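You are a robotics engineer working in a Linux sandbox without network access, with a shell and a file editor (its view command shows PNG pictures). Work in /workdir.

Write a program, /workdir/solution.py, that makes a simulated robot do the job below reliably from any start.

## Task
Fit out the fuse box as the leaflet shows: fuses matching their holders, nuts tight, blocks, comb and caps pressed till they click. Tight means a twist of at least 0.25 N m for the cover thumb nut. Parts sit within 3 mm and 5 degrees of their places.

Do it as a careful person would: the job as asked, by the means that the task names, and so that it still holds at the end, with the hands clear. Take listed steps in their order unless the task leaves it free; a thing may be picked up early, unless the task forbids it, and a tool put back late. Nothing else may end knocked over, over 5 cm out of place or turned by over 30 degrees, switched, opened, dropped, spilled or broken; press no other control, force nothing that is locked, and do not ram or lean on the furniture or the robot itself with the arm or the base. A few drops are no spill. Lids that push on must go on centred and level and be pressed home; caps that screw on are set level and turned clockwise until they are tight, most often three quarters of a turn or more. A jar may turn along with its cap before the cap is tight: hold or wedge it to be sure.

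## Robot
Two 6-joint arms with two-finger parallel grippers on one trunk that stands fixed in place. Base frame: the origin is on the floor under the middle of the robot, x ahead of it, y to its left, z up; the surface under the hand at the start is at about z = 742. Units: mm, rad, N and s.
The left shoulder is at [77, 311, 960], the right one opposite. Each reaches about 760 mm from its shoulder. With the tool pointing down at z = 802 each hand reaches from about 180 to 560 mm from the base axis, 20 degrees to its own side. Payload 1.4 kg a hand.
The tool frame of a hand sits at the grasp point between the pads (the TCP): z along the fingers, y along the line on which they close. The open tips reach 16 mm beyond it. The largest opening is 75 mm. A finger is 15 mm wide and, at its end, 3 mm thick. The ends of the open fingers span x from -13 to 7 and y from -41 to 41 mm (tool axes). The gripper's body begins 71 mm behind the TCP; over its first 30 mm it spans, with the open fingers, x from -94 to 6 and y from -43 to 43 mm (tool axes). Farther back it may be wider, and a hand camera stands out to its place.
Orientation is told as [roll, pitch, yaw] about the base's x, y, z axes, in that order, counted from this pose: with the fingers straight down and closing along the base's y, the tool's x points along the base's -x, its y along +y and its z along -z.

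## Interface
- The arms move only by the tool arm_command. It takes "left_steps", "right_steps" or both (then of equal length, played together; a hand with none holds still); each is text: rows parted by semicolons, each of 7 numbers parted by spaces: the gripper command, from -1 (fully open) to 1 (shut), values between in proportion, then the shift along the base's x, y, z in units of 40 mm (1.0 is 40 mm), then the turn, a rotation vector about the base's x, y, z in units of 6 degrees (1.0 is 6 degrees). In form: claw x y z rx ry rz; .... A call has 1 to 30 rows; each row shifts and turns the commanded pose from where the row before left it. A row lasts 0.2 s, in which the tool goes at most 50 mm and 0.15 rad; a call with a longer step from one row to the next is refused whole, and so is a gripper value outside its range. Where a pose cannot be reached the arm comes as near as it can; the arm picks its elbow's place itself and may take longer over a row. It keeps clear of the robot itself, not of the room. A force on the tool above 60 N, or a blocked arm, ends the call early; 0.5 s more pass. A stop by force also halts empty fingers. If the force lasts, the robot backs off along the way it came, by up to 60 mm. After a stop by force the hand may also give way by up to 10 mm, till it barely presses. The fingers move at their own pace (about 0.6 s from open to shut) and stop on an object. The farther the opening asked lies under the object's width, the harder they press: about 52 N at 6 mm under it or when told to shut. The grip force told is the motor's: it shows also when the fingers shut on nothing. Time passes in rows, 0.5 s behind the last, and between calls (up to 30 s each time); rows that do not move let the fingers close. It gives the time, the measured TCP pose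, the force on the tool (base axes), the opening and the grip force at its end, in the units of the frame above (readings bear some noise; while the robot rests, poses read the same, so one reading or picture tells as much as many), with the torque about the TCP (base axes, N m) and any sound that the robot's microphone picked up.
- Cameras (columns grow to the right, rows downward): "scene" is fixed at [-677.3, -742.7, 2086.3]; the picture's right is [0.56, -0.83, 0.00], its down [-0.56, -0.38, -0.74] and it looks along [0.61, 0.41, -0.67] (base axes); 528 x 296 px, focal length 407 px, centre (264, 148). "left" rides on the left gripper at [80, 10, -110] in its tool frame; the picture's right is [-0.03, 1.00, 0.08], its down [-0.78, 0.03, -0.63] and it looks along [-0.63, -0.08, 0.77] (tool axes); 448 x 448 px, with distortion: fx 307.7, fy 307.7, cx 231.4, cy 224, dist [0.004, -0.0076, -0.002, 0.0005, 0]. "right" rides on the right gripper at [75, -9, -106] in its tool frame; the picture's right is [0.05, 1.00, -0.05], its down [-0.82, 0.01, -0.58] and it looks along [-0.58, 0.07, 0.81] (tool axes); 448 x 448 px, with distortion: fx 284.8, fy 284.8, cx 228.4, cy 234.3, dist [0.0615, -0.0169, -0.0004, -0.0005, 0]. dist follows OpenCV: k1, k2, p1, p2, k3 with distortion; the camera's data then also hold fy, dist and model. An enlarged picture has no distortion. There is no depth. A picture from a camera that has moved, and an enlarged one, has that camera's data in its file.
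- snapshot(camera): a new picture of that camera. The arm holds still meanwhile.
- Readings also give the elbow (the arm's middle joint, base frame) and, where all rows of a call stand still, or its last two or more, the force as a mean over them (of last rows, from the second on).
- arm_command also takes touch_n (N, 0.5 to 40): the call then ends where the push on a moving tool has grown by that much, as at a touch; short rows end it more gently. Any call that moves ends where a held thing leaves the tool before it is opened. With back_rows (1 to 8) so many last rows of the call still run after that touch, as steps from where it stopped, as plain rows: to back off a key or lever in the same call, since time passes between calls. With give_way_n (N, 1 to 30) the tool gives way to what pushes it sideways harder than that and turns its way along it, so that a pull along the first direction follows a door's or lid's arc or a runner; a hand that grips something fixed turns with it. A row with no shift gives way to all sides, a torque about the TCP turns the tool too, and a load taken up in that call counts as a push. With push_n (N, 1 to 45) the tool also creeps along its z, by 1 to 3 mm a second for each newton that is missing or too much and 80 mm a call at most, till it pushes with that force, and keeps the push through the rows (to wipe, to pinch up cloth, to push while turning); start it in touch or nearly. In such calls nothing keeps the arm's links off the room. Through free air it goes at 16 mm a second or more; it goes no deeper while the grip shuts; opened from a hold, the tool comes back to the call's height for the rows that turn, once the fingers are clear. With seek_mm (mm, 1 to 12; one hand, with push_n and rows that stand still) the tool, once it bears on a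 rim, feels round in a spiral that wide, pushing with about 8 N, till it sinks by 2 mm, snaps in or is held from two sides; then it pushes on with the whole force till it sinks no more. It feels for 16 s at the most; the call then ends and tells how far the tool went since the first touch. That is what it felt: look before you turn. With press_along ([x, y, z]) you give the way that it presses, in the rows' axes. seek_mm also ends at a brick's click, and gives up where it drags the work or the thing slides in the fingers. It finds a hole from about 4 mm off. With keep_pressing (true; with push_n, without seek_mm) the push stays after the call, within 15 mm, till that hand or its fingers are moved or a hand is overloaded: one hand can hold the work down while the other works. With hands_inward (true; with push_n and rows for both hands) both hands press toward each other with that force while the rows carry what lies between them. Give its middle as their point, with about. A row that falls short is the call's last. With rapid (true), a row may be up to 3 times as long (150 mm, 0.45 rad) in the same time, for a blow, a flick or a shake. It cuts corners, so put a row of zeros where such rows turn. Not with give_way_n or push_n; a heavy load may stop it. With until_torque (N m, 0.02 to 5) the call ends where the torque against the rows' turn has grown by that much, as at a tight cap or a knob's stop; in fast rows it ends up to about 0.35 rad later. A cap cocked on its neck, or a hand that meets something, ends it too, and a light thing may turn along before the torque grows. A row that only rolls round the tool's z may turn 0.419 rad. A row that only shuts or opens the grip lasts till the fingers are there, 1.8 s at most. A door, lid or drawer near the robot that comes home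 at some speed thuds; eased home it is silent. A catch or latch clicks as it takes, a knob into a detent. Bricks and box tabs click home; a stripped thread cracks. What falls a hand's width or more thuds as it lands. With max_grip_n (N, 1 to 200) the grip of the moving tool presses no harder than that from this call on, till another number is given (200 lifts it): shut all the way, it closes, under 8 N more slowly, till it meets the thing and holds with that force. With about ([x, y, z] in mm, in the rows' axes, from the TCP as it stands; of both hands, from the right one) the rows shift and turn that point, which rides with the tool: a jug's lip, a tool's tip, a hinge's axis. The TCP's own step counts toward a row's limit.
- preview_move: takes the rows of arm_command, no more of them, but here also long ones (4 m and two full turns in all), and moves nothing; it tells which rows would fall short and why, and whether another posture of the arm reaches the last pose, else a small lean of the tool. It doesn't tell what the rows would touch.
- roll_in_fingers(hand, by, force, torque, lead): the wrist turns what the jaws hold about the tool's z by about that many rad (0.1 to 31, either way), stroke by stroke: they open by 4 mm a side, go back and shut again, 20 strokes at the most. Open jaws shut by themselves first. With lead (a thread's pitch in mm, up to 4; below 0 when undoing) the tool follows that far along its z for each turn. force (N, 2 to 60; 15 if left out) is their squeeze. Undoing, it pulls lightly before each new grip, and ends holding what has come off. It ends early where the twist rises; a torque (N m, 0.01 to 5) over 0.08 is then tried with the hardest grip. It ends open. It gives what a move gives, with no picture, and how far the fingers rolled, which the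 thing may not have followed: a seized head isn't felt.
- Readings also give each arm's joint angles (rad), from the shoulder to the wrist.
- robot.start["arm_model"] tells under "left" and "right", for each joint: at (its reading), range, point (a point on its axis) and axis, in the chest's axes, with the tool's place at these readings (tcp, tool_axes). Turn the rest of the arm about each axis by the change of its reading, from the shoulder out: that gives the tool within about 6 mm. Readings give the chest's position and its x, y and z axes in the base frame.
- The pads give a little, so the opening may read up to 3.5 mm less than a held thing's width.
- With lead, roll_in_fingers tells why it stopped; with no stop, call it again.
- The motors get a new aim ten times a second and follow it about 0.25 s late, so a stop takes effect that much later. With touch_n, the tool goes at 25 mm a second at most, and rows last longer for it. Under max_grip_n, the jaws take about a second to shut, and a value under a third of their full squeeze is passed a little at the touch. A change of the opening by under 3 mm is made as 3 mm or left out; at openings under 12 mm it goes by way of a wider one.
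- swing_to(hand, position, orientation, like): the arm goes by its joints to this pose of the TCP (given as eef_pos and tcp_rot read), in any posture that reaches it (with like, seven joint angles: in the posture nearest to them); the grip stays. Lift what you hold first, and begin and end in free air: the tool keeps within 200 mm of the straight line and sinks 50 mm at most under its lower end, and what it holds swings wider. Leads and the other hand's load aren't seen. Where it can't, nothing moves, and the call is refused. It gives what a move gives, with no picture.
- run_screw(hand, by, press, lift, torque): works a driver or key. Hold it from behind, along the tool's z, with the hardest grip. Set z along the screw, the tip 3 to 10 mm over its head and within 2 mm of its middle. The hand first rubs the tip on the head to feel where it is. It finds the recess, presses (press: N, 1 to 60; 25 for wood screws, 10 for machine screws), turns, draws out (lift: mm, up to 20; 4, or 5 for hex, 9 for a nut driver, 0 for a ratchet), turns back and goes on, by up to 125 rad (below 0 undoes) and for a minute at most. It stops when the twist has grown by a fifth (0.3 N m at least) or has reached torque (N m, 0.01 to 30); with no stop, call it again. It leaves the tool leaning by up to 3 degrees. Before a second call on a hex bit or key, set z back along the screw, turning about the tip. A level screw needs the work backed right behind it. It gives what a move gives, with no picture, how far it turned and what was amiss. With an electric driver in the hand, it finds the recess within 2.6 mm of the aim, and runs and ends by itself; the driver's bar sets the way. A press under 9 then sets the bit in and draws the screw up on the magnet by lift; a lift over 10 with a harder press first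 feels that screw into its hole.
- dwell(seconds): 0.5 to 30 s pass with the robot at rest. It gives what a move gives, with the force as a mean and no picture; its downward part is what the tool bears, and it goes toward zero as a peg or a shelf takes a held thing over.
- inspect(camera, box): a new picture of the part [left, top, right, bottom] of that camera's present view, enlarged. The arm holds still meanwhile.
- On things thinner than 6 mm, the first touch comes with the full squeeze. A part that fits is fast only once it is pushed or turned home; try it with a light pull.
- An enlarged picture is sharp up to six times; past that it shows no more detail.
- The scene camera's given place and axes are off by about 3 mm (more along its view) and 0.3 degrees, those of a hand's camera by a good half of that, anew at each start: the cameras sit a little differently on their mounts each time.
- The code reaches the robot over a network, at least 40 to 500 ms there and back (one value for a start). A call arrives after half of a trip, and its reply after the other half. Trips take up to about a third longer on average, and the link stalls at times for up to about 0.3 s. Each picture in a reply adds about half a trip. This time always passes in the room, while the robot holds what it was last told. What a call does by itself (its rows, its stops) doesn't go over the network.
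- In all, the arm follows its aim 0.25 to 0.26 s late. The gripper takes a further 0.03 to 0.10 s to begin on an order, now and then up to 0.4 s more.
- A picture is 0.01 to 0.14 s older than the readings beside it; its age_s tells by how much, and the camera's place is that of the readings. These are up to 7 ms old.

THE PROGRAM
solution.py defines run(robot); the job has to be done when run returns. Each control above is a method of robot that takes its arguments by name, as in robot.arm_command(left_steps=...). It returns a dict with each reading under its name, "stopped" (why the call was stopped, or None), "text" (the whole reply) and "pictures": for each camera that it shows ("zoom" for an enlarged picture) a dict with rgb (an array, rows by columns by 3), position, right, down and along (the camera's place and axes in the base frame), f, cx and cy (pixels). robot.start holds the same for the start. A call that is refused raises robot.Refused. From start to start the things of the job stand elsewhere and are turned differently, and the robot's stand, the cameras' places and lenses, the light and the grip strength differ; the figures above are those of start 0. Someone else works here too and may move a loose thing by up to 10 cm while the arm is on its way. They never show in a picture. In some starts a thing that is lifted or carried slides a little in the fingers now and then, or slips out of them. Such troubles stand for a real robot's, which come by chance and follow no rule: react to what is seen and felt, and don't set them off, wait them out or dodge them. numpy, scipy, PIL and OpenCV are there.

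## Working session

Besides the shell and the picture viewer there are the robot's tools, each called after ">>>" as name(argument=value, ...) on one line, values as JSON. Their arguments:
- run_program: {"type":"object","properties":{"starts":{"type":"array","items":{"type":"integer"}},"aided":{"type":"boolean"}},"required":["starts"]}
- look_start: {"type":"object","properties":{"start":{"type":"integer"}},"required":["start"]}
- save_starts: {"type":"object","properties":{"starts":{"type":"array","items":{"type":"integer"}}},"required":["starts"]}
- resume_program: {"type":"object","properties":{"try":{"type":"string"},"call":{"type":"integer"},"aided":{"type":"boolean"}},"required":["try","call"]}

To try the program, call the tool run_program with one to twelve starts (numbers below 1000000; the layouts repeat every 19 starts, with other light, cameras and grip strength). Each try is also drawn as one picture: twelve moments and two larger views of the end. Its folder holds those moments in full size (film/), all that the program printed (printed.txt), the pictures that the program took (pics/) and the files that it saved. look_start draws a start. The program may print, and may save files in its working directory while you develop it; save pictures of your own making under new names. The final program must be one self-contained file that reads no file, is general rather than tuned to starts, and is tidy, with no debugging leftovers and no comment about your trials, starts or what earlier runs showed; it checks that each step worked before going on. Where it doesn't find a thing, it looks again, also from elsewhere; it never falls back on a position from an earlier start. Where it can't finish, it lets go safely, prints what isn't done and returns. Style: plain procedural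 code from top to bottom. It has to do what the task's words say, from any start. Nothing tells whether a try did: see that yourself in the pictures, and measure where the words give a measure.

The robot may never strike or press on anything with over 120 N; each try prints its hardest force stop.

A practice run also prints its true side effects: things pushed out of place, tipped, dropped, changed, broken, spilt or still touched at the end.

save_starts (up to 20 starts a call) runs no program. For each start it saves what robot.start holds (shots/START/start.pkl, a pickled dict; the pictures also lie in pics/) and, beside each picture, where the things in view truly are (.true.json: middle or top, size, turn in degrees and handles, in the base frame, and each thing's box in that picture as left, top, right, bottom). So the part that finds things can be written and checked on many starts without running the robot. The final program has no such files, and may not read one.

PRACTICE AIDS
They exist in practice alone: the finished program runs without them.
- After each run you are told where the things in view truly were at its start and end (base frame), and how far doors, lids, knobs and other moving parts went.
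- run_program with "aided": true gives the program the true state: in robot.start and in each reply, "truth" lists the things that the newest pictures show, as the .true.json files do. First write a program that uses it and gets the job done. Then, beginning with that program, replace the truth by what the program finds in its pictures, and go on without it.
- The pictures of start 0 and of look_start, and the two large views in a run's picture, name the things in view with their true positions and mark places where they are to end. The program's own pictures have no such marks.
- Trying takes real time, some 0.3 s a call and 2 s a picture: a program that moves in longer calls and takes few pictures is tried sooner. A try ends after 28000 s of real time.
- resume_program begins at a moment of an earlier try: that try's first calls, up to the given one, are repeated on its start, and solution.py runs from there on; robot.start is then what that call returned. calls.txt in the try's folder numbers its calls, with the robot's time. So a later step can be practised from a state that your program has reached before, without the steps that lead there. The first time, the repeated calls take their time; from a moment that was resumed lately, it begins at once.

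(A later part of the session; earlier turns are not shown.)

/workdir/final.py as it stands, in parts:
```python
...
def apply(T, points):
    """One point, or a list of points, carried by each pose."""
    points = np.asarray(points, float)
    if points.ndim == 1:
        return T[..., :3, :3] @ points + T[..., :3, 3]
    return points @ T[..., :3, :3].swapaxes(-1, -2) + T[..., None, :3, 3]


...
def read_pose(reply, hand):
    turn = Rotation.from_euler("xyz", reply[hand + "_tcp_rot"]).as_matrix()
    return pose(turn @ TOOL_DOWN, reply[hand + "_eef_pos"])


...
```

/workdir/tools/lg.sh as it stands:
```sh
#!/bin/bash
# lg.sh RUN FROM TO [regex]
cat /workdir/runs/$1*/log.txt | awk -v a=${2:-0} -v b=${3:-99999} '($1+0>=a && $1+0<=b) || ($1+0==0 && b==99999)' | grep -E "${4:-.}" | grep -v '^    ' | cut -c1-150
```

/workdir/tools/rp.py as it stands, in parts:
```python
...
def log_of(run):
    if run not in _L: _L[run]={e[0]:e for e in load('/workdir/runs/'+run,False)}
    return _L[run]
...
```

```bash
cd /workdir; cat > tools/nutz.py <<'E'
"""nutz.py RUN A B: readings with all torques"""
import sys,glob
sys.path.insert(0,'/workdir/tools')
from rp import *
run=glob.glob('/workdir/runs/'+sys.argv[1]+'*')[0].split('/')[-1]; L=log_of(run)
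np.set_printoptions(precision=2,suppress=True,linewidth=200)
for n in range(int(sys.argv[2]),int(sys.argv[3])+1):
    e=L[n]; r=e[3]
    if e[1]=='inspect': continue
    h=[h for h in HANDS if h+'_steps' in e[2]][0]
    T=read_pose(r,h)
    nuts=[(t['centre'][2],t['yaw']) for t in r.get('truth',[]) if 'nut' in t['name']]
    print(n,h[0],apply(T,10*EZ).round(1),'F',np.array(r.get(h+'_mean force',r[h+'_contact_force'])),'t',r[h+'_ft_torque'],'gap',r[h+'_finger_gap'],r[h+'_grasp_force'],nuts)
E
python3 tools/nutz.py 051_start407 1236 1273 | cut -c1-170; python3 tools/nutz.py 051_start407 1148 1190 | cut -c1-170;  python3 tools/nutz.py 051_start402 1101 1137 | cut -c1-170
```

```text
1236 r [438.  -49.4 845.9] F [-4.2 -3.5  0.5] t [-0.01, -0.07, 0.03] gap 39.5 0.0 [(820.0, -146.0), (825.0, -67.0)]
1237 r [437.1 -48.5 826.3] F [0.4 0.1 1.3] t [-0.01, 0.03, 0.01] gap 39.5 0.0 [(820.0, -146.0), (825.0, -67.0)]
1238 r [437.1 -49.2 824.2] F [-1.02 -0.93  0.45] t [0.01, -0.03, 0.04] gap 22.5 23.3 [(820.0, -146.0), (825.0, -67.0)]
1239 r [438.  -47.6 820.5] F [-2.97 -2.92  7.58] t [0.11, 0.12, 0.04] gap 22.5 23.3 [(820.0, -146.0), (825.0, -142.0)]
1240 r [440.2 -51.  819.4] F [ 0.81 -0.71  8.03] t [0.25, -0.01, 0.1] gap 22.5 23.4 [(820.0, -146.0), (825.0, 137.0)]
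1241 r [437.8 -53.1 820.2] F [ 0.62 -0.28  8.7 ] t [0.19, -0.37, 0.25] gap 22.5 23.2 [(820.0, -146.0), (825.0, 62.0)]
1242 r [438.1 -51.8 822.4] F [-2.1 -2.  -2.1] t [0.27, -0.32, 0.26] gap 22.5 22.7 [(820.0, -146.0), (825.0, 62.0)]
1243 r [436.8 -51.  822.6] F [ 0.56 -0.34 -0.87] t [-0.04, -0.02, 0.03] gap 34.6 0.0 [(820.0, -146.0), (825.0, 62.0)]
1244 r [436.6 -48.7 824.1] F [ 2.5  2.3 -0.3] t [0.0, 0.04, -0.02] gap 34.4 0.0 [(820.0, -146.0), (825.0, 62.0)]
1245 r [437.  -49.2 824.5] F [ 4.2  2.7 -0.4] t [-0.03, 0.0, -0.01] gap 34.6 0.0 [(820.0, -146.0), (825.0, 62.0)]
1246 r [437.4 -49.6 824.4] F [0.46 0.57 0.12] t [0.1, -0.09, -0.02] gap 22.5 50.4 [(820.0, -146.0), (825.0, 62.0)]
1247 r [434.5 -48.6 820.7] F [ 0.59 -0.37 15.39] t [-0.11, 0.05, 0.01] gap 22.5 50.3 [(820.0, -146.0), (825.0, 62.0)]
1248 r [434.6 -48.  820.6] F [-0.22  0.02 15.75] t [-0.33, 0.26, 0.05] gap 22.5 50.2 [(820.0, -146.0), (825.0, 55.0)]
1249 r [434.9 -47.9 820.4] F [-2.14 -1.15 15.19] t [-0.07, -0.08, 0.02] gap 22.5 49.6 [(820.0, -146.0), (825.0, 47.0)]
1250 r [435.5 -47.9 820.2] F [-2.31 -1.13 14.69] t [-0.11, -0.06, 0.04] gap 22.5 50.4 [(820.0, -146.0), (825.0, 40.0)]
1251 r [435.7 -47.3 819.8] F [-1.48 -2.26 14.84] t [0.05, 0.08, 0.05] gap 22.5 50.0 [(820.0, -146.0), (825.0, 33.0)]
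1252 r [436.1 -47.2 819.6] F [-2.29 -2.55 14.86] t [0.04, -0.06, 0.03] gap 22.5 49.8 [(820.0, -146.0), (825.0, 25.0)]
1253 r [436.5 -47.1 819.7] F [-1.85 -2.59 15.  ] t [0.03, 0.02, -0.02] gap 22.5 50.0 [(820.0, -146.0), (825.0, 18.0)]
1254 r [437.  -47.4 819.5] F [-2.35 -2.33 15.17] t [0.11, -0.1, 0.02] gap 22.5 50.5 [(820.0, -146.0), (825.0, 10.0)]
1255 r [437.5 -47.6 819.4] F [-1.84 -1.73 14.56] t [-0.07, 0.07, 0.0] gap 22.5 50.1 [(820.0, -146.0), (825.0, 3.0)]
1256 r [437.6 -47.4 819.3] F [-0.65 -1.53 15.53] t [-0.06, 0.36, 0.02] gap 22.5 50.0 [(820.0, -146.0), (825.0, -5.0)]
1257 r [438.  -47.6 819.1] F [-1.14 -2.13 15.19] t [0.0, 0.32, 0.02] gap 22.5 49.9 [(820.0, -146.0), (825.0, -12.0)]
1258 r [438.4 -48.2 818.8] F [-2.62 -2.5  15.02] t [0.01, 0.03, 0.02] gap 22.5 49.7 [(820.0, -146.0), (825.0, -20.0)]
1259 r [438.5 -48.1 818.7] F [-0.57 -1.46 16.31] t [0.07, 0.32, 0.07] gap 22.5 49.8 [(820.0, -146.0), (825.0, -27.0)]
1260 r [438.8 -48.5 818.4] F [-0.29 -0.72 16.08] t [0.02, 0.04, 0.05] gap 22.5 49.4 [(820.0, -146.0), (825.0, -35.0)]
1261 r [439.2 -48.9 818.4] F [-3.48 -2.94 14.45] t [0.14, -0.04, 0.06] gap 22.5 49.9 [(820.0, -146.0), (825.0, -42.0)]
1262 r [439.6 -49.4 818.3] F [ 1.01  0.19 16.16] t [-0.17, 0.07, 0.09] gap 22.5 49.7 [(820.0, -146.0), (825.0, -49.0)]
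1263 r [440.2 -49.9 818.2] F [ 1.23 -0.03 15.93] t [-0.06, 0.2, 0.14] gap 22.5 50.0 [(820.0, -146.0), (825.0, -56.0)]
1264 r [440.5 -50.7 818. ] F [-1.66 -1.59 14.6 ] t [0.12, 0.14, 0.17] gap 22.5 50.0 [(820.0, -146.0), (825.0, -63.0)]
1265 r [440.5 -50.7 818. ] F [ 3.41  0.81 16.63] t [0.1, 0.22, 0.21] gap 22.5 49.8 [(820.0, -146.0), (825.0, -70.0)]
1266 r [440.6 -51.3 817.8] F [ 4.37  1.57 16.69] t [0.0, 0.28, 0.26] gap 22.5 50.0 [(820.0, -146.0), (825.0, -78.0)]
1267 r [440.4 -51.5 817.7] F [ 2.85  0.38 15.95] t [0.07, 0.24, 0.25] gap 22.5 50.5 [(820.0, -146.0), (825.0, -86.0)]
1268 r [440.6 -51.9 817.8] F [ 3.13  0.55 16.33] t [0.15, 0.12, 0.31] gap 22.5 50.1 [(820.0, -146.0), (825.0, -93.0)]
1269 r [440.2 -51.8 817.8] F [ 4.16  0.63 16.65] t [0.1, 0.18, 0.32] gap 22.5 49.4 [(820.0, -146.0), (825.0, -100.0)]
1270 r [440.2 -52.3 817.8] F [ 4.03  0.58 16.39] t [0.21, 0.12, 0.32] gap 22.5 50.4 [(820.0, -146.0), (825.0, -107.0)]
1271 r [440.3 -53.  817.9] F [ 2.98 -0.14 16.96] t [0.21, -0.07, 0.44] gap 22.5 50.3 [(820.0, -146.0), (825.0, -114.0)]
1272 r [439.5 -52.5 821.8] F [-0.2 -1.  -0.3] t [0.25, -0.18, 0.25] gap 22.5 50.1 [(820.0, -146.0), (825.0, -116.0)]
1273 r [438.2 -51.7 822.9] F [-1.87 -1.23 -0.48] t [-0.01, -0.01, 0.02] gap 34.4 0.1 [(820.0, -146.0), (825.0, -116.0)]
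1148 l [482.5  91.3 821. ] F [ 2.1  -0.69 16.63] t [-0.25, -0.12, 0.0] gap 22.5 24.7 [(821.0, -108.0), (748.0, -106.0)]
1149 l [485.2  92.1 824.2] F [-1.7  1.2  0. ] t [-0.09, 0.01, -0.05] gap 22.5 25.0 [(821.0, -109.0), (748.0, -106.0)]
1150 l [485.2  91.9 824.1] F [-0.09  0.49 -0.23] t [-0.03, 0.02, 0.01] gap 34.4 0.1 [(821.0, -109.0), (748.0, -106.0)]
1151 l [482.5  90.3 822.5] F [ 4.4 -2.4  0.1] t [0.05, 0.01, -0.05] gap 34.4 0.2 [(821.0, -109.0), (748.0, -106.0)]
1152 l [482.2  92.3 823.1] F [ 6.2 -2.4 -1.1] t [0.0, 0.03, -0.06] gap 34.4 0.1 [(821.0, -109.0), (748.0, -106.0)]
1153 l [482.2  91.  822.8] F [ 0.79  0.04 -0.22] t [-0.02, 0.04, -0.02] gap 22.3 24.5 [(821.0, -109.0), (748.0, -106.0)]
1154 l [481.1  94.4 819.7] F [-0.88  0.25 14.99] t [0.04, -0.11, 0.12] gap 22.3 24.4 [(821.0, -123.0), (748.0, -106.0)]
1155 l [480.9  94.  819.7] F [-3.39  0.6  15.38] t [0.09, -0.01, -0.05] gap 22.3 24.5 [(821.0, -146.0), (748.0, -106.0)]
1156 l [481.1  94.5 820.1] F [-4.35  0.67 14.7 ] t [-0.09, -0.3, 0.02] gap 22.3 24.1 [(821.0, -168.0), (748.0, -106.0)]
1157 l [481.2  94.2 820.2] F [-0.39 -0.07 17.42] t [0.11, 0.08, 0.0] gap 22.3 24.4 [(821.0, 170.0), (748.0, -106.0)]
1158 l [481.8  94.1 820.3] F [-1.37  0.75 17.04] t [0.16, 0.0, 0.03] gap 22.3 24.1 [(821.0, 147.0), (748.0, -106.0)]
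1159 l [481.9  93.9 820.4] F [-0.5   0.46 17.06] t [0.04, -0.03, 0.02] gap 22.3 24.0 [(820.0, 125.0), (748.0, -106.0)]
1160 l [482.5  93.  820.6] F [ 1.24 -0.46 16.96] t [-0.04, -0.08, 0.05] gap 22.3 24.5 [(820.0, 103.0), (748.0, -106.0)]
1161 l [483.2  92.7 820.6] F [-0.62 -0.15 15.83] t [0.12, -0.15, 0.06] gap 22.3 24.2 [(820.0, 81.0), (748.0, -106.0)]
1162 l [483.4  92.  820.7] F [ 2.67 -1.08 16.1 ] t [-0.08, 0.14, 0.01] gap 22.3 24.4 [(820.0, 58.0), (748.0, -106.0)]
1163 l [483.4  91.7 820.4] F [ 1.57 -1.23 16.46] t [0.06, -0.06, 0.0] gap 22.3 24.6 [(820.0, 43.0), (748.0, -106.0)]
1164 l [482.7  91.5 820.2] F [ 0.12  0.85 14.79] t [-0.03, -0.24, 0.05] gap 22.3 24.0 [(820.0, 28.0), (748.0, -106.0)]
1165 l [485.7  92.7 823.5] F [-2.2  1.7 -0.5] t [-0.07, -0.11, 0.02] gap 22.3 24.5 [(820.0, 28.0), (748.0, -106.0)]
1166 l [485.6  92.3 823.3] F [-1.2   0.94 -0.65] t [0.0, 0.03, -0.06] gap 34.2 0.0 [(820.0, 28.0), (748.0, -106.0)]
1167 l [482.   90.  822.5] F [ 3.1 -1.1  0.1] t [0.03, 0.04, -0.01] gap 34.2 0.1 [(820.0, 28.0), (748.0, -106.0)]
1168 l [482.1  90.7 822.3] F [-4.9  1.5 -1. ] t [-0.02, -0.04, 0.02] gap 34.2 0.1 [(820.0, 28.0), (748.0, -106.0)]
1169 l [482.   91.  823.4] F [ 2.4 -1.   0.7] t [0.03, 0.04, 0.0] gap 34.2 0.0 [(820.0, 28.0), (748.0, -106.0)]
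1170 l [481.6  92.3 822.6] F [ 0.5 -0.6  0.1] t [-0.01, 0.01, 0.01] gap 34.2 0.0 [(820.0, 28.0), (748.0, -106.0)]
1171 l [481.9  92.7 823. ] F [-0.6   0.18 -0.13] t [-0.08, -0.18, 0.03] gap 22.5 25.0 [(820.0, 27.0), (748.0, -106.0)]
1172 l [481.1  95.1 820. ] F [-1.09  0.92 16.36] t [0.02, 0.01, 0.0] gap 22.5 24.2 [(820.0, 12.0), (748.0, -106.0)]
1173 l [480.8  94.6 820.2] F [-3.32  0.6  15.49] t [0.03, -0.07, 0.03] gap 22.5 23.9 [(820.0, -10.0), (748.0, -106.0)]
1174 l [481.   94.5 820.4] F [-3.56  0.96 15.32] t [0.02, -0.1, 0.04] gap 22.5 24.2 [(820.0, -32.0), (748.0, -106.0)]
1175 l [481.7  94.6 820.4] F [-3.05  0.86 16.35] t [0.16, 0.12, 0.02] gap 22.5 24.9 [(820.0, -54.0), (748.0, -106.0)]
1176 l [482.2  94.3 820.6] F [ 0.92 -1.15 18.19] t [0.24, -0.04, 0.08] gap 22.5 24.5 [(820.0, -77.0), (748.0, -106.0)]
1177 l [482.4  93.6 821. ] F [-2.49  1.18 16.77] t [0.05, 0.0, 0.16] gap 22.5 24.5 [(820.0, -98.0), (748.0, -106.0)]
1178 l [482.9  92.8 821.1] F [ 2.08 -1.34 17.75] t [-0.09, -0.11, 0.27] gap 22.5 24.1 [(820.0, -119.0), (748.0, -106.0)]
1179 l [483.6  93.7 824.6] F [ 4.8 -3.   0.2] t [0.0, 0.01, 0.2] gap 22.5 24.5 [(820.0, -120.0), (748.0, -106.0)]
1180 l [484.7  94.3 824.1] F [-0.48  0.63  0.1 ] t [-0.05, 0.07, 0.0] gap 34.6 0.1 [(820.0, -120.0), (748.0, -106.0)]
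1181 l [481.5  90.8 822.3] F [ 2.3 -0.8 -0.3] t [0.02, -0.01, -0.03] gap 34.6 0.1 [(820.0, -120.0), (748.0, -106.0)]
1182 l [481.3  92.2 823.7] F [ 0.9 -0.3 -0.5] t [-0.01, 0.0, -0.04] gap 34.6 0.1 [(820.0, -120.0), (748.0, -106.0)]
1183 l [481.7  92.3 823.2] F [ 3.56 -1.13  0.25] t [0.1, 0.48, -0.03] gap 22.5 49.6 [(820.0, -120.0), (748.0, -106.0)]
1184 l [479.7  94.  819.8] F [ 0.08 -0.05 14.95] t [0.03, 0.26, -0.02] gap 22.5 49.5 [(820.0, -120.0), (748.0, -106.0)]
1185 l [480.1  94.3 819.8] F [-2.38  0.22 16.01] t [0.1, 0.45, 0.23] gap 22.5 50.1 [(820.0, -124.0), (748.0, -106.0)]
1186 l [480.6  94.3 820. ] F [-2.13  0.55 15.8 ] t [0.1, 0.46, 0.37] gap 22.5 50.7 [(820.0, -131.0), (748.0, -106.0)]
1187 l [480.6  94.1 819.9] F [-4.56  0.71 15.52] t [0.0, -0.09, 0.42] gap 22.5 49.6 [(820.0, -139.0), (748.0, -106.0)]
1188 l [480.7  94.  820. ] F [-1.62 -0.15 15.79] t [0.09, 0.45, 0.48] gap 22.5 49.8 [(820.0, -145.0), (748.0, -106.0)]
1189 l [481.5  92.5 823.2] F [ 3.8 -0.7  1. ] t [0.12, 0.49, 0.36] gap 22.5 50.3 [(820.0, -146.0), (748.0, -106.0)]
1190 l [480.   93.7 823.1] F [ 0.72 -0.06 -0.04] t [-0.01, 0.02, 0.06] gap 34.4 0.0 [(820.0, -146.0), (748.0, -106.0)]
1101 l [460.5  13.1 822.4] F [ 2.64 -2.65  9.29] t [0.01, 0.12, 0.09] gap 24.2 22.8 [(822.0, 56.0), (821.0, -18.0)]
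1102 l [460.4  12.5 824. ] F [-6.4  5.3 -0.2] t [-0.23, -0.08, 0.06] gap 24.2 22.6 [(822.0, 56.0), (821.0, -18.0)]
1103 l [461.5  11.9 824.6] F [ 0.49 -0.73 -0.25] t [-0.01, -0.04, 0.01] gap 36.2 0.1 [(822.0, 56.0), (821.0, -18.0)]
1104 l [461.2  15.5 824. ] F [ 8.  -4.7 -0.4] t [0.07, 0.04, -0.03] gap 36.2 0.0 [(822.0, 56.0), (821.0, -18.0)]
1105 l [461.3  15.6 823.6] F [-1.63  0.75 -0.04] t [0.04, -0.03, 0.01] gap 24.2 23.2 [(822.0, 56.0), (821.0, -18.0)]
1106 l [460.8  16.5 819.8] F [-2.37  1.33 15.26] t [-0.04, 0.0, 0.05] gap 24.2 23.9 [(822.0, 42.0), (821.0, -18.0)]
1107 l [461.   16.2 819.5] F [-3.26  1.19 16.02] t [-0.14, -0.2, -0.03] gap 24.2 23.1 [(822.0, 19.0), (821.0, -18.0)]
1108 l [461.   15.5 819.5] F [-2.64  0.87 15.33] t [-0.12, -0.1, 0.01] gap 24.2 23.5 [(821.0, -3.0), (821.0, -18.0)]
1109 l [460.5  14.4 819.6] F [-0.54 -0.51 17.  ] t [0.18, 0.28, 0.17] gap 24.2 23.3 [(821.0, -24.0), (821.0, -18.0)]
1110 l [460.5  13.6 820. ] F [-0.98 -0.18 16.14] t [0.25, 0.17, 0.19] gap 24.2 23.1 [(821.0, -46.0), (821.0, -18.0)]
1111 l [461.3  14.5 823.1] F [-6.   3.6 -0.2] t [0.14, 0.07, 0.11] gap 24.2 24.1 [(821.0, -47.0), (821.0, -18.0)]
1112 l [463.   15.6 824.3] F [ 3.01 -2.31  0.63] t [-0.02, 0.02, 0.06] gap 36.2 0.1 [(821.0, -48.0), (821.0, -18.0)]
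1113 l [460.9  15.5 824. ] F [ 4.6 -2.   0.3] t [0.02, 0.05, -0.09] gap 36.2 0.4 [(821.0, -48.0), (821.0, -18.0)]
1114 l [461.4  15.5 823.8] F [ 2.49 -1.57  0.1 ] t [0.19, 0.36, -0.04] gap 24.6 50.2 [(821.0, -48.0), (821.0, -18.0)]
1115 l [459.6  16.7 819.7] F [-0.6   0.31 14.86] t [0.06, 0.28, 0.0] gap 24.6 49.6 [(821.0, -47.0), (821.0, -18.0)]
1116 l [459.8  16.4 819.6] F [-3.36  2.22 16.03] t [-0.04, 0.17, 0.02] gap 24.6 50.3 [(821.0, -55.0), (821.0, -18.0)]
1117 l [460.8  17.1 819.4] F [-3.07  1.42 15.14] t [0.03, -0.01, 0.02] gap 24.6 49.7 [(821.0, -62.0), (821.0, -18.0)]
1118 l [461.   16.9 819.4] F [-3.78  1.07 15.31] t [-0.03, -0.13, 0.06] gap 24.6 50.0 [(821.0, -69.0), (821.0, -18.0)]
1119 l [461.1  16.5 819.3] F [-5.06  2.46 15.68] t [-0.13, -0.2, 0.12] gap 24.6 50.4 [(821.0, -76.0), (821.0, -18.0)]
1120 l [461.2  16.2 819.3] F [-1.92  0.25 15.7 ] t [-0.08, 0.0, 0.08] gap 24.6 49.8 [(821.0, -84.0), (821.0, -18.0)]
1121 l [461.2  15.8 819.2] F [-4.35  2.28 15.65] t [-0.32, -0.31, 0.1] gap 24.6 50.6 [(821.0, -91.0), (821.0, -18.0)]
1122 l [461.   15.2 819.3] F [-5.02  2.8  15.36] t [-0.13, -0.11, 0.09] gap 24.6 50.0 [(821.0, -99.0), (821.0, -18.0)]
1123 l [461.1  14.8 819.3] F [-3.96  2.1  15.95] t [-0.17, -0.06, 0.09] gap 24.6 49.9 [(821.0, -106.0), (821.0, -18.0)]
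1124 l [461.2  14.6 819.5] F [-0.94 -0.51 16.45] t [0.07, 0.23, 0.1] gap 24.6 49.8 [(821.0, -114.0), (821.0, -18.0)]
1125 l [461.2  14.5 819.5] F [-0.33 -0.33 16.46] t [0.04, 0.2, 0.17] gap 24.6 49.9 [(821.0, -121.0), (821.0, -18.0)]
1126 l [461.2  14.2 819.6] F [-3.36  1.64 14.89] t [0.04, 0.25, 0.14] gap 24.6 50.0 [(821.0, -128.0), (821.0, -18.0)]
1127 l [461.4  14.  819.8] F [ 1.21 -1.94 17.43] t [0.14, 0.25, 0.15] gap 24.6 49.7 [(821.0, -135.0), (821.0, -18.0)]
1128 l [461.1  13.5 819.8] F [-0.94 -0.06 16.89] t [0.06, 0.26, 0.22] gap 24.6 50.0 [(821.0, -142.0), (821.0, -18.0)]
1129 l [461.1  13.3 819.9] F [ 0.47 -1.65 15.92] t [0.09, 0.2, 0.23] gap 24.6 49.9 [(821.0, -150.0), (821.0, -18.0)]
1130 l [461.2  13.1 820. ] F [-0.68 -0.87 16.19] t [-0.1, 0.01, 0.24] gap 24.6 49.7 [(821.0, -158.0), (821.0, -18.0)]
1131 l [461.1  13.  820. ] F [-2.22  0.48 15.02] t [0.05, -0.17, 0.26] gap 24.6 50.2 [(821.0, -165.0), (821.0, -18.0)]
1132 l [460.9  12.4 820.2] F [ 2.02 -2.94 16.78] t [-0.09, 0.0, 0.34] gap 24.6 50.3 [(821.0, -172.0), (821.0, -18.0)]
1133 l [460.7  12.3 820.2] F [-2.69  0.73 15.72] t [-0.09, -0.08, 0.22] gap 24.6 49.8 [(821.0, -180.0), (821.0, -18.0)]
1134 l [460.3  11.5 820.5] F [-0.31 -0.61 15.93] t [-0.12, -0.11, 0.31] gap 24.6 49.7 [(821.0, 173.0), (821.0, -18.0)]
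1135 l [460.4  11.7 820.5] F [ 1.75 -2.67 17.62] t [-0.02, -0.03, 0.33] gap 24.6 49.9 [(821.0, 166.0), (821.0, -18.0)]
1136 l [461.8  12.4 824.5] F [ 9.  -7.3  2.2] t [0.17, 0.72, 0.23] gap 24.6 49.9 [(821.0, 165.0), (821.0, -18.0)]
1137 l [463.2  13.1 824.2] F [ 1.56 -1.08  0.34] t [-0.03, 0.05, 0.03] gap 36.8 0.0 [(821.0, 165.0), (821.0, -18.0)]
```

```bash
cd /workdir; cat tools/dev_solution.py; cat tools/ed.py; grep -n "def viewpoint" -A42 src/g_room.py src/h_survey.py | cut -d- -f3- | head -70
```

```text
import sys,os; sys.path[:0]=['/workdir/tools']
from sv import *
from dev import Rec
import lib,traceback
def run(robot):
    cv2.setNumThreads(1); LOG[0]=open('log.txt','w'); PICS[0]=0; robot=ROBOT[0]=Rec(robot); lib.print=lambda *a,**k:k and print(*a,**k)
    ck=open('/workdir/ck.txt').read().split(); script=ck[1:] and open('/workdir/tools/'+ck[1]).read()
    try:
        if robot.start['time']==0: lib.run(robot)
        else:
            w=upgrade(pickle.load(open('/workdir/runs/'+ck[0],'rb'))); w.robot=robot; robot.n=w.n; log(None,'resumed',*[(arm_joints(a.hand,read_pose(robot.start,a.hand))[0]-a.q)*1000 for a in w.arms])
            if script: exec(script,{**vars(lib),**globals(),'w':w})
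            else: do_job(w); clear_hands(w)
    except BaseException as e:
        traceback.print_exc(file=LOG[0]); LOG[0].flush(); print(repr(e)[:80])
    print(robot.n,lib.NT[0])
import glob
def sub(f,a,b):
    f=glob.glob(f'/workdir/src/{f}*')[0] if '/' not in f else f
    s=open(f).read(); assert s.count(a)==1,(f,a,s.count(a)); open(f,'w').write(s.replace(a,b))
def redef(name,text):
    """replace top-level function name (with decorators) by text"""
    import ast
    for f in glob.glob('/workdir/src/*.py'):
        s=open(f).read(); L=s.split('\n')
        for n in ast.parse(s).body:
            if isinstance(n,ast.FunctionDef) and n.name==name:
                a=min([n.lineno]+[d.lineno for d in n.decorator_list])-1
                new=text.strip('\n').split('\n') if text.strip() else []
                open(f,'w').write('\n'.join(L[:a]+new+L[n.end_lineno+(0 if new else 2):])); return
    raise KeyError(name)
src/g_room.py:161:def viewpoint(world, arm, points, dislike, distance, but=None, roll=None, elbow=None):
    """Joints at which the hand's camera sees these points beyond its fingers, from about this distance.

    Dislike gives a cost for each direction from the points to the camera."""
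    other, centre = other_arm(world, arm), points.mean(0)
    grid = np.array([(around, down, twist, distance * factor) for down in np.arange(0, 81, 10) * DEG
                     for around in np.linspace(0, 2 * math.pi, int(1 + 24 * math.sin(down)), endpoint=False)
                     for twist in np.arange(0, 360, 24) * DEG for factor in (1, 1.25, 1.6)])
    cameras = shift(centre) @ spin(EZ, grid[:, 0]) @ spin(EY, math.pi + grid[:, 1]) @ spin(EZ, grid[:, 2])
    cameras = cameras @ shift(-grid[:, 3:] * EZ) @ spin(EX, -0.32)
    q, room = joints_for(arm, cameras @ inverse(arm.mount))
    eyes = cameras[:, :3, 3]
    cost = dislike(unit(eyes - centre)) + grid[:, 3] / distance + strain(room - 0.05)
    cost += 0.05 * length(q - arm.q) if roll is None else 0.6 * np.abs(q[:, 5] - roll)
    cost += 0 if elbow is None else 8 * np.abs(q[:, 2] - elbow)
    maps, cloud, bodies = surroundings(world), arm_cloud(other), bodies_of(world, but) + [hand_body(other)]
    least, best = np.inf, None
    for batch in np.array_split(np.argsort(cost), 40):
        if cost[batch[0]] < least:
            for k in batch[clearance(arm, q[batch], FULL_OPENING, maps, HAND_BALL, cloud) > 25]:
                total = cost[k] + (cost[k] < least and 3 * (1 - in_sight(eyes[k], points, bodies).mean()))
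                if total < least and way_to(arm, q[k], maps, cloud):
                    least, best = total, q[k]
    if best is None:
        raise Trouble(f"the {arm.hand} camera has no place to look from")
    return best


def look_from(world, arm, points, direction, distance, but=None, **posture):
    """With the other arm out of the way, bring the camera to look at these points from about this direction."""
    park(world, other_arm(world, arm))
    arm.opening = FULL_OPENING
    q = viewpoint(world, arm, np.array(points), lambda d: 2 * length(d - unit(direction)), distance, but, **posture)
    travel(world, arm, q)
```

```bash
cd /workdir; tools/lg.sh 051_start405 1575 1630 '.' | cut -c1-220; python3 tools/nutz.py 051_start405 1605 1614 | cut -c1-150; tools/lg.sh 051_start401 1400 2200 'TROUBLE|gfuse|search' | cut -c1-200 | head -60
```

```text
1580 cap closed 17.5 18.7 [-0.0 0.0 -0.0 -0.5 0.5 0.4] 
1582 cap in hand .97 [-0.1 -0.3 0.0 0.7 -0.1 0.5] #170
1586 cap measure .66 [-0.2 -0.7 3.2 1.7] .98 [0.1 -0.7 -0.0 0.1 0.1 0.3] #171
1592 cap measure .58 .60 [-0.1 -1.8 -0.4 2.6] [-0.0 0.8 -0.7 -0.5] .93 [-0.2 0.6 -0.0 0.4 0.3 1.0] #172
1592 cap off [-0.2 0.6 0.1 0.3 -0.3 26.3] (1, 1.8) T? 
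1600 cap measure .55 .56 [0.7 -0.0 0.4 3.7] [0.3 2.1 0.5 -0.5] .86 [0.2 -1.1 -0.0 -1.0 -0.5 -2.1] #173
1600 cap off [-0.5 -1.5 -0.8 -0.2 0.1 14.9] (4, 0.7) T? 
1601 cap peck [0.0 0.0 0.0] (1, 0.4) T? 
1602  step [0.3 1.2 10.9] 13.0 
1603  step [-0.3 0.5 10.6] 8.7 
1604  step [-0.2 0.9 10.2] 4.3 
1605 cap lowered [0.2 0.7 9.5] [-2.6 -2.0 4.0] 
1607  press 10 [1.4 -0.6 -1.1] [-1.8 -1.0 9.1] 17.5 
1608  press 18 [1.9 -1.6 -2.5] [-0.2 -0.2 17.4] 17.5 
1609  press 26 [2.9 -3.6 -5.4] [-1.2 -0.5 24.8] 17.5 
1610  press 34 [4.5 -5.3 -11.3] [1.1 -0.1 31] 17.5 
1611  press 41 [5.4 -5.5 -12.5] [1.0 1.1 37] 17.5 
1612  press 47 [3.4 -4.9 -13.2] [0.0 -1.6 43] 17.5 
1613  >> heard: snap stopped in row 2 (right hand): the force on the tool passed its limit at 75 N (the readings are from after the stop); the command
1614  TROUBLE stopped in row 2 (right hand): the force on the tool passed its limit at 75 N (the readings are from after the stop); the commanded pose
1621  RESYNC right [-2.0 1.2 -0.5 -2.6 4.1 -14.1] 
1626 box found .56 [-0.6 -0.0 -1.7 0.1] #174
1627 cap DONE T? 
1627 cap LEG right 4.0 table 45.0 18.7 [690 -427] 
1628  RESYNC left [-0.5 -0.8 -0.5 -7.4 2.2 1.3] 
1605 r [455.4  14.3 846. ] F [-2.56 -1.97  4.02] t [-0.02, -0.02, 0.06] gap 17.5 59.5 [(822.0, -162.0)]
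1606 l [ 174.1  592.  1079.6] F [-1.51 -1.35 -2.54] t [-0.02, -0.03, -0.04] gap 74.9 0.1 [(822.0, -162.0)]
1607 r [454.8  12.9 845. ] F [-1.78 -0.96  9.07] t [0.1, -0.02, -0.01] gap 17.5 60.7 [(822.0, -162.0)]
1608 r [453.9  12.3 843.6] F [-0.24 -0.2  17.41] t [0.06, 0.0, -0.02] gap 17.5 60.7 [(822.0, -162.0)]
1609 r [451.6  11.  841. ] F [-1.16 -0.51 24.77] t [0.14, -0.08, -0.01] gap 17.5 59.7 [(822.0, -162.0)]
1610 r [450.2   9.3 835.1] F [ 1.09 -0.1  31.19] t [0.21, -0.09, -0.07] gap 17.5 60.4 [(822.0, -162.0)]
1611 r [450.1   8.3 834. ] F [ 1.04  1.13 37.39] t [0.27, -0.12, -0.06] gap 17.5 59.9 [(822.0, -162.0)]
1612 r [450.6  10.4 833.2] F [ 0.02 -1.59 42.57] t [0.17, -0.03, -0.03] gap 17.5 59.9 [(822.0, -162.0)]
1613 r [452.6  14.6 822.9] F [-2.3 -1.2  2.6] t [0.01, -0.25, -0.01] gap 17.3 60.4 [(822.0, -162.0)]
1443 gfuse examine .12 [257 -609 755] [-2.7 0.8 -0.0] .00 flat #171
1445 gfuse examine .12 [257 -609 755] [-2.6 0.7 -0.0] .00 flat #172
1451 gfuse examine .11 [246 -609 755] [1.6 1.7 0.0] .00 flat #173
1453 gfuse examine .11 [246 -609 755] [0.9 3.0 -0.0] .00 flat #174
1457  TROUBLE not found: green fuse @ fit_part deliver find_lost search 
1470 gfuse examine .21 [338 395 755] [2.4 -13.4 -0.0] .03 flat #176
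1472 gfuse examine .28 [347 386 741] [2.1 -0.3 -0.3] .18 flat #177
1474 gfuse examine .33 [347 387 741] [2.1 -0.4 -0.7] .26 flat #178
1476 gfuse examine .21 [338 395 755] [-11.1 -4.6 0.0] .00 flat #179
1482 gfuse examine .22 [358 377 755] [-14.3 1.1 -0.1] .06 flat #180
1484 gfuse examine .28 [336 392 755] [4.5 -12.2 -0.0] .07 flat #181
1486 gfuse examine .24 [340 406 755] [-2.7 -20.5 -0.1] .07 flat #182
1488 gfuse examine .28 [348 387 741] [0.9 0.2 -0.2] .15 flat #183
1490 gfuse examine .31 [348 387 741] [1.4 0.8 -0.7] .22 flat #184
1492 gfuse examine .25 [358 377 755] [-15.2 1.2 -0.1] .06 flat #185
1498 gfuse examine .16 [338 387 755] [-0.2 -4.2 -0.1] .03 flat #186
1500 gfuse examine .20 [338 387 755] [-0.1 -4.5 -0.0] .06 flat #187
1502 gfuse examine .36 [348 386 740] [1.1 -0.3 -0.6] .24 flat #188
1504 gfuse examine .33 [346 387 741] [2.0 1.0 -0.3] .20 flat #189
1510 gfuse examine .19 [347 386 741] [1.7 2.7 -0.1] .06 flat #190
1512 gfuse examine .23 [346 386 740] [2.3 0.9 -0.6] .09 flat #191
1518 gfuse examine .24 [354 374 755] [-4.1 0.1 -0.1] .06 flat #192
1520 gfuse examine .26 [341 397 755] [-10.5 -1.8 0.0] .05 flat #193
1522 gfuse examine .31 [346 386 741] [2.5 0.2 -0.7] .22 flat #194
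1524 gfuse examine .31 [347 386 741] [2.1 1.9 -0.2] .20 flat #195
1526 gfuse examine .25 [354 374 755] [-11.2 3.2 0.0] .06 flat #196
1532 gfuse examine .27 [351 377 755] [-2.2 -2.2 -0.0] .12 flat #197
1534 gfuse examine .25 [349 397 755] [-18.2 -1.0 -0.0] .05 flat #198
1536 gfuse examine .29 [348 387 741] [0.4 0.7 -0.6] .21 flat #199
1538 gfuse examine .29 [348 387 740] [0.0 2.0 -0.2] .19 flat #200
1540 gfuse examine .20 [351 377 755] [-11.9 4.0 0.1] .05 flat #201
1546 gfuse examine .23 [346 391 755] [-16.8 2.0 -0.1] .03 flat #202
1548 gfuse examine .35 [348 387 741] [0.6 0.7 -0.4] .21 flat #203
1550 gfuse examine .32 [348 387 741] [1.3 -0.7 -0.7] .25 flat #204
1552 gfuse examine .23 [346 391 755] [-16.9 1.9 -0.2] .06 flat #205
1558 gfuse examine .21 [348 387 741] [0.3 0.1 -0.5] .05 flat #206
1560 gfuse examine .32 [348 387 741] [0.7 1.7 -0.2] .14 flat #207
1566 gfuse examine .30 [348 388 741] [0.6 -1.1 -0.7] .20 flat #208
1568 gfuse examine .36 [351 390 741] [-2.2 -1.7 -0.3] .21 flat #209
1574 gfuse examine .32 [344 391 755] [-15.5 2.0 -0.1] .08 flat #210
1576 gfuse examine .34 [351 390 741] [-1.7 -2.0 -0.7] .23 flat #211
1578 gfuse examine .34 [351 389 741] [-2.2 -0.4 -0.1] .15 flat #212
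1580 gfuse examine .28 [344 391 755] [-15.0 1.2 0.0] .05 flat #213
1586 gfuse examine .24 [349 395 755] [-17.1 -0.9 -0.1] .04 flat #214
1588 gfuse examine .26 [352 390 741] [-2.8 -3.2 -0.7] .12 flat #215
1590 gfuse examine .35 [352 389 741] [-3.7 -1.6 -0.4] .17 flat #216
1592 gfuse examine .26 [349 395 755] [-17.6 -0.6 -0.1] .09 flat #217
1598 gfuse examine .26 [349 387 741] [0.1 0.7 -0.3] .19 flat #218
1600 gfuse examine .25 [352 390 741] [-3.7 -2.2 -0.6] .12 flat #219
1602 gfuse examine .18 [350 384 741] [-18.1 1.0 -0.0] .00 flat #220
1704  TROUBLE not found: green fuse @ fit_part deliver find_lost search 
1717 gfuse examine .30 [339 396 755] [-11.6 -1.4 -0.1] .01 flat #222
1719 gfuse examine .26 [339 396 755] [-10.5 -2.2 -0.0] .04 flat #223
1721 gfuse examine .34 [347 386 741] [2.2 0.1 -0.3] .18 flat #224
1723 gfuse examine .38 [346 386 741] [3.0 -0.2 -0.7] .25 flat #225
1729 gfuse examine .29 [339 395 755] [1.9 -15.5 0.1] .12 flat #226
1731 gfuse examine .22 [341 405 755] [-4.2 -18.2 -0.2] .05 flat #227
1733 gfuse examine .25 [339 395 755] [2.0 -15.1 -0.0] .10 flat #228
1735 gfuse examine .21 [347 386 741] [1.3 0.3 -0.3] .09 flat #229
1737 gfuse examine .23 [348 387 741] [0.5 0.6 -0.5] .12 flat #230Traceback (most recent call last):
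  File "/workdir/tools/nutz.py", line 10, in <module>
    h=[h for h in HANDS if h+'_steps' in e[2]][0]
      ~~~~~~~~~~~~~~~~~~~~~~~~~~~~~~~~~~~~~~~~^^^
IndexError: list index out of range
```

```bash
cd /workdir; tools/lg.sh 051_start401 0 1450 'TROUBLE|gfuse' | cut -c1-200 | tail -20;  tools/lg.sh 051_start401 2130 2300 'TROUBLE|gfuse' | cut -c1-200 | tail -22; python3 tools/fm.py 330 051_401:171,178,188,203,209,225; sed -n 1,215p src/h_survey.py
```

```text
1298 gfuse examine .19 [350 382 755] [-13.2 1.6 -0.0] .06 flat #153
1300 gfuse examine .21 [348 388 741] [-0.7 0.6 -0.0] .14 flat #154
1306 gfuse examine .16 [350 382 755] [-12.8 1.8 -0.0] .03 flat #155
1308 gfuse examine .37 [347 386 740] [2.0 0.1 -0.7] .25 flat #156
1310 gfuse examine .10 [350 382 755] [-0.2 1.3 0.0] .00 flat #157
1312 gfuse examine .31 [348 388 741] [0.1 0.3 -0.2] .14 flat #158
1318 gfuse examine .28 [344 391 755] [-15.8 2.7 -0.2] .08 flat #159
1320 gfuse examine .34 [350 389 741] [-1.2 -1.6 -0.8] .20 flat #160
1322 gfuse examine .30 [350 390 741] [-1.6 -0.5 -0.6] .19 flat #161
1324 gfuse examine .38 [344 391 755] [-15.6 1.5 -0.1] .15 flat #162
1330 gfuse examine .26 [348 389 755] [-1.2 -13.4 -0.1] .02 flat #163
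1332 gfuse examine .31 [352 389 741] [-3.3 -1.3 -0.3] .20 flat #164
1334 gfuse examine .32 [351 389 741] [-2.3 -2.7 -0.9] .23 flat #165
1336 gfuse examine .16 [349 384 741] [-1.6 -5.1 -0.1] .00 flat #166
1342 gfuse examine .23 [348 389 755] [-14.5 -0.6 -0.1] .09 flat #167
1344 gfuse examine .17 [352 389 741] [-3.7 -0.2 -0.2] .06 flat #168
1346 gfuse examine .27 [351 389 741] [-2.7 -2.0 -0.5] .18 flat #169
1348 gfuse examine .08 [349 384 741] [-2.3 -4.1 -0.0] .00 flat #170
1443 gfuse examine .12 [257 -609 755] [-2.7 0.8 -0.0] .00 flat #171
1445 gfuse examine .12 [257 -609 755] [-2.6 0.7 -0.0] .00 flat #172
2183 gfuse examine .24 [346 387 741] [1.7 0.8 -0.3] .13 flat #342
2185 gfuse examine .41 [347 386 741] [1.7 3.3 -0.3] .17 flat #343
2185 gfuse LEG left 3.8 table 45.0 10.1 [348 389] 
2190 gfuse examine .46 [348 389 741] [0.7 -3.3 0.5] .20 flat #344
2195 gfuse closed 9.3 10.1 [-0.1 0.1 -0.0 1.2 2.7 0.2] 
2197 gfuse in hand .77 [-0.8 1.8 -1.0 0.3 -0.7 -1.8] #345
2201 gfuse in hand .82 [-0.9 2.7 -1.0 0.4 -0.8 -0.6] #346
2208 gfuse examine .69 [379 300 755] [0.4 -0.5 -0.8] .47 flat #347
2208 gfuse LEG left .11 seat .00 10.1 [380 300] 
2212 gfuse examine .83 [380 300 755] [0.6 -0.4 -0.4] .45 flat #348
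2218 gfuse closed 9.1 10.1 [-0.3 0.2 0.0 0.7 1.7 1.2] 
2220 gfuse in hand .67 [-0.1 -0.0 0.0 0.1 -0.1 0.1] #349
2226 gfuse measure .72 [0.4 -2.3 1.0 1.3] .93 [0.3 0.1 0.0 -0.5 0.2 0.7] #350
2232 gfuse measure .70 .67 [-0.1 0.1 0.0 0.9] [-0.2 3.8 -1.5 -1.3] .85 [0.1 -0.3 -0.0 0.6 0.2 -0.6] #351
2232 gfuse off [0.5 -0.3 -0.3 2.0 0.4 33] (2, 0.3) T? 
2239 gfuse measure .67 .67 [0.1 -1.1 0.5 1.2] [-0.3 2.4 -1.9 -2.0] .81 [-0.1 0.5 -0.0 -0.2 -0.2 -0.3] #352
2239 gfuse off [-0.2 0.1 0.0 0.7 -0.4 27.8] (3, 0.5) T? 
2240 gfuse peck [0.0 0.0 0.0] (1, 0.4) T? 
2246 gfuse lowered [-0.1 0.2 -0.0] [0.2 -0.7 0.6] 
2251 gfuse measure .72 [-0.3 0.9 -1.1 2.1] .97 [-0.8 -0.7 0.0 1.2 0.3 3.0] #353
2251 gfuse SEATED? .97 [-0.2 -0.9 0.3] [-0.3 -0.1 0.6] 
2251 gfuse DONE T? 


# ---------------------------------------------------------------------------
# Looking the table over
# ---------------------------------------------------------------------------
# Where each hand looks, on its own side, and with how much roll (degrees)
SURVEY_SPOTS = ((270, 630, -30), (500, 630, -60), (720, 600, -30), (740, 390, 0), (740, 190, -20), (740, 0, 40),
                (580, -20, 90), (580, 200, 30), (580, 420, -20), (420, 500, -40), (420, 300, 10), (420, 100, 50),
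                (270, 0, -30), (270, 220, 0), (270, 440, 30))
# From which sides each hand looks at the box to learn its errors: direction, distance, roll (degrees) and elbow (rad)
BOX_TOUR = (((-1, 0.2, 0.5), 260, 0, None), ((-0.4, 1, 0.7), 220, -70, None), ((-0.2, 0.6, 1), 220, -40, 0.5),
            ((-0.2, 0, 1), 220, 40, 0.65), ((-0.4, 0, 1), 220, 80, None), ((-0.6, 0.3, 1), 220, 0, None))
# The heights on which a dropped part may land: the table, the board or the rack, the rail or the cover, the fitted cover
LEVELS = (0, 21, RAIL_Z, RIM_Z + COVER_Z)


def shoulder_side(arm, spot):
    """The direction from which an arm sees a spot with ease."""
    return unit(arm_base(arm.hand) - np.multiply(spot, (1, 1, 0)))


def nearest_arm(world, spot):
    return world.arms[int(spot[1] < 0)]


def overview(world, arm, spot, direction, roll):
    look_from(world, arm, [spot], direction, 360, roll=roll)
    return [picture(world, arm, box) for box in ((0, 0, 448, 448), (0, 0, 256, 256), (192, 0, 448, 256))]


def with_tints(views):
    for view in views:
        view.tints = tint_map(view)
    return views


def balance_white(arm, views):
    pixels = np.concatenate([v.image[::4, ::4].reshape(-1, 3) for v in views if v.arm is arm])
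    pixels = pixels[pixels.max(1) < 245]
    pixels = pixels[pixels.min(1) >= np.percentile(pixels.min(1), 92)]
    arm.gains = 1 / np.median(pixels / pixels.mean(1, keepdims=True), 0).astype(np.float32)


def read_label(world, thing, views):
    """A block looks the same from both ends but for its print. Turn its pose round if that shows at the wrong end."""
    patch = thing.size * np.array(list(itertools.product(range(-6, 7), range(-19, -9), [NOSE_Z])))
    for view in views:
        eye, ends = view.camera[:3, 3], [apply(T, patch) for T in (thing.T, thing.T @ HALF_TURN)]
        hiding = bodies_of(world) + [(solids, view.camera @ T) for solids, T in view.riders]
        shown = np.all([in_sight(eye, points, hiding).reshape(13, -1) for points in ends], (0, 2))
        at = project(view, apply(inverse(view.camera), ends)).astype(np.float32)
        if shown.sum() > 4 and 0 < at.min() < at.max() < len(view.image) and unit(eye - ends[0][0]) @ thing.T[:3, 2] > 0.2:
            lines = cv2.remap(view.image, at[..., 0], at[..., 1], cv2.INTER_LINEAR).reshape(2, 13, -1, 3)[:, shown]
            printed, plain = np.median(length(lines.std(2)), 1) + 1
            log(thing, 'label', printed, plain, shown.mean())
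            if max(printed, plain) > 3 * min(printed, plain):
                thing.T, thing.ends_known = thing.T if printed > plain else thing.T @ HALF_TURN, True


def read_ends(thing, views):
    """Only its pins tell the comb's ends apart, and only its handle the cover's. Turn the pose round if they fit better so."""
    telling, rest = ([s for s in solids_of(thing) if (s.paint in ("copper", "grey")) == tells] for tells in (True, False))
    as_found, turned_round = (fit_edges(views, telling, T, [(rest, T)], [0.1] * 6, (1,)).support
                              for T in (thing.T, thing.T @ HALF_TURN))
    log(thing, 'ends', as_found, turned_round)
    if turned_round > as_found:
        thing.T = thing.T @ HALF_TURN
    thing.ends_known = abs(turned_round - as_found) > 0.2


def read_face(world, thing, views):
    """Caps and nuts are both black and round. See which of them fits best, and on which of its faces."""
    place, options = shift((*centre_of(thing)[:2], world.table_z)), [(thing.kind, thing.T)]
    for kind in ("cap", "nut"):
        for rest in resting_poses(kind, shape(kind, None, thing.size)):
            headings = np.arange(0, 360, 360 if abs(rest[2, 2]) > 0.5 else 30) * DEG
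            options += [(kind, T) for T in place @ spin(EZ, headings) @ rest]
    fits = [fit_edges(views, shape(kind, None, thing.size), T, bodies_of(world, thing), (0.2, 0.2, 15, 5, 5, 1), (6, 3, 1.5, 1))
            for kind, T in options]
    best = np.argmax([fit.support + fit.all_round + 0.1 * (fit.T[2, 2] > 0.5) + 0.1 * (fit is fits[0]) for fit in fits])
    if best:
        log(thing, 'rather', options[best][0], fits[best].T[2, 2], fits[best].support, fits[best].all_round, fits[0].all_round)
        thing.T = laid_flat(world, thing, fits[best].T) if options[best][0] == thing.kind else None


def read_strips(box, views):
    """The coloured strips on the box's floor tell which way round it stands and where each holder goes."""
    points = box.size * np.array([[(a + t * (b - a), y, FLOOR_Z) for t in (0.2, 0.5, 0.8) for y in (-51, 51)]
                                  for a, b in zip(SLOT_EDGES[1:], SLOT_EDGES[2:])])
    readings = []
    for T in (box.T, box.T @ HALF_TURN):
        tints = np.concatenate([tints_at(view, apply(inverse(view.camera) @ T, points)) for view in views], 1)
        readings += [(sum((row == TINTS.index(colour)).sum() for row, colour in zip(tints, order)), order, T)
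                     for order in itertools.permutations(COLOURS)]
    _, box.colour, box.T = max(readings, key=lambda reading: reading[0])
    log(box, box.colour, sorted(int(r[0]) for r in readings)[-3:])


def examine(world, arm, thing, T):
    """Have a close look at a place where the thing may lie, flat or else propped up, and note it down if it does."""
    look, solids, others = [close_up(world, arm, corners_at(thing, T))], solids_of(thing), bodies_of(world, thing)
    flat, least = on_table(world, thing, T), {"fuse": 0.38, "comb": 0.48, "nut": 0.5}.get(thing.kind, 0.55)
    if flat:
        fit = fit_widely(look, solids, laid_flat(world, thing, T), others, (0.2, 0.2, 5, 5, 5, 1), (6, 3, 1.5, 1))
    if not flat or 0.25 < fit.support < (0.7 if thing.kind in BLOCKS else least):
        free = fit_widely(look, solids, T, others, (6, 6, 4, 4, 4, 3), (6, 3, 1.5, 1), enough=0.78)
        if not flat or free.support > max(fit.support + 0.1, 0.69):
            fit, flat, least = free, False, 0.55
    log(thing, 'examine', fit.support, centre_of(thing, T), centre_of(thing, fit.T) - centre_of(thing, T), fit.all_round, 'flat' if flat else 'free', draw=(look, solids, fit.T))
    thing.T = laid_flat(world, thing, fit.T) if flat else fit.T
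    if fit.support < least or thing.kind in ("cap", "nut") and fit.all_round < 0.18:
        thing.T = None
    elif thing.kind in ("cap", "nut") and fit.support < 0.85 and flat:
        read_face(world, thing, look)
    elif thing.kind in BLOCKS and not thing.ends_known:
        read_label(world, thing, look)
    elif thing.kind in ("comb", "cover") and not thing.ends_known:
        read_ends(thing, look)
    return look


def confirm(world, thing, T):
    centre = centre_of(thing, T)
    arm = nearest_arm(world, centre)
    direction = shoulder_side(arm, centre) + 0.9 * T[:3, 2] * (thing.kind in BLOCKS) + EZ * (thing.kind == "comb")
    look_from(world, arm, apply(T, corners_of(solids_of(thing))), direction, 260, thing)
    return examine(world, arm, thing, T)


def find_in(world, views, thorough, level=0):
    """Find the missing things in these views, the larger ones first. Returns the close looks that it took."""
    looks = []
    for (kind, _), alike in itertools.groupby([t for t in world.things if t.T is None], lambda t: (t.kind, t.colour)):
        missing, tries = list(alike), 3
        missing[0].ends_known = False
        guesses = candidates(world, views, missing[0], kind in ROUND and not thorough, level)
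        for guess in guesses:
            centre = centre_of(missing[0], guess.T)
            if kind == "rack":
                missing[0].T = max(guesses, key=lambda g: g.agreeing * g.colour).T
                log(missing[0], *[(int(g.agreeing), round(g.colour, 2)) for g in guesses], centre_of(missing[0]))
            elif all(length(centre - centre_of(t)) > 15 for t in world.things if t.T is not None):
                with suppress(Trouble):
                    looks.append(confirm(world, missing[0], guess.T))
                tries -= missing[0].T is None
            missing = [t for t in missing if t.T is None]
            if not missing or not tries:
                break
    return looks


def search(world, near):
    """Look for the missing things: first round the given place, then all over the table."""
    places = [(x, y * side) for x, y, _ in SURVEY_SPOTS for side in (-1, 1)]
    ring = [near[:2] + step for step in np.array([(0, 0), (0, 110), (0, -110), (0, 0), (-110, 0), (110, 0)])]
    views = []
    for k, place in enumerate(ring + sorted(places, key=lambda p: length(p - near[:2]))):
        if all(t.T is not None for t in world.things):
            return
        spot = np.append(np.clip(place, (270, -650), (760, 650)), world.table_z)
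        views = views[-3:] + with_tints(overview(world, nearest_arm(world, spot), spot, EZ, (-1) ** k))
        find_in(world, views, False)
        for level in LEVELS[:1 if world.unexplored or k < 2 else None]:
            find_in(world, views, True, level * world.size)
    if any(t.T is None for t in world.things):
        raise Trouble("not found: " + ", ".join(name_of(t) for t in world.things if t.T is None))


def recalibrate(world, looks):
    """Each arm finds the box along its rail for itself, so that the two cannot settle some holes apart."""
    box, things = world.box, [t for t in world.things if t.T is not None and t.kind not in ("leaflet", "rack")]
    for _ in range(3):
        sightings = []
        for arm in world.arms:
            own = [look for look in looks if look[0].arm is arm]
            box.T = fit_along_rail([look[0] for look in own], box, box.T, bodies_of(world, box),
                                   (0.01, 0.01, 2, 5, 5, 0.01), 4).T
            sightings += [s for thing in things for s in further_sightings(world, own, thing)]
        calibrate(world, sightings)
        update_cameras(looks)
        log(None, 'calibrated', 1000 * world.size, world.table_z)


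def survey(world, steepness):
    """Find everything on the table, and learn on the way how the arms' readings err."""
    box, looks = world.box, []
    for thing in world.things:
        thing.T, world.unexplored = None, UNEXPLORED
    for arm, (x, y, roll) in itertools.product(world.arms, SURVEY_SPOTS):
        spot = (x, y * SIDE[arm.hand], world.table_z)
        looks.append(overview(world, arm, spot, shoulder_side(arm, spot) + steepness * EZ, roll * SIDE[arm.hand] * DEG))
    views = list(itertools.chain(*looks))
    for arm in world.arms:
        balance_white(arm, views)
    with_tints(views)
    large = [t for t in world.things if t.kind in BLOCKS + ("box", "cover")]
    sightings = [s for thing in large for s in first_sightings(world, looks, thing)]
    if box.T is None:
        raise Trouble("not found: box")
    calibrate(world, sightings)
    update_cameras(looks)
    recalibrate(world, looks)
    for thing in large[1:]:
        thing.T = None
    world.leaflet.T = leaflet_search([without(view, bodies_of(world)) for view in views[::3]], world.table_z)
    looks += find_in(world, views, False)
    search(world, np.array([680, 0]))
    world.unexplored = []
    read_strips(box, views)
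    corners = corners_of(solids_of(box)[1:])
    for arm, ((x, y, z), distance, roll, elbow) in itertools.product(world.arms[::-1], BOX_TOUR):
        look_from(world, arm, apply(box.T, corners), (x, y * SIDE[arm.hand], z), distance, box,
                  roll=roll * SIDE[arm.hand] * DEG, elbow=elbow)
        looks.append([close_up(world, arm, apply(box.T, corners[side * corners[:, 0] > 0])) for side in (-1, 1)])
    recalibrate(world, looks)
```

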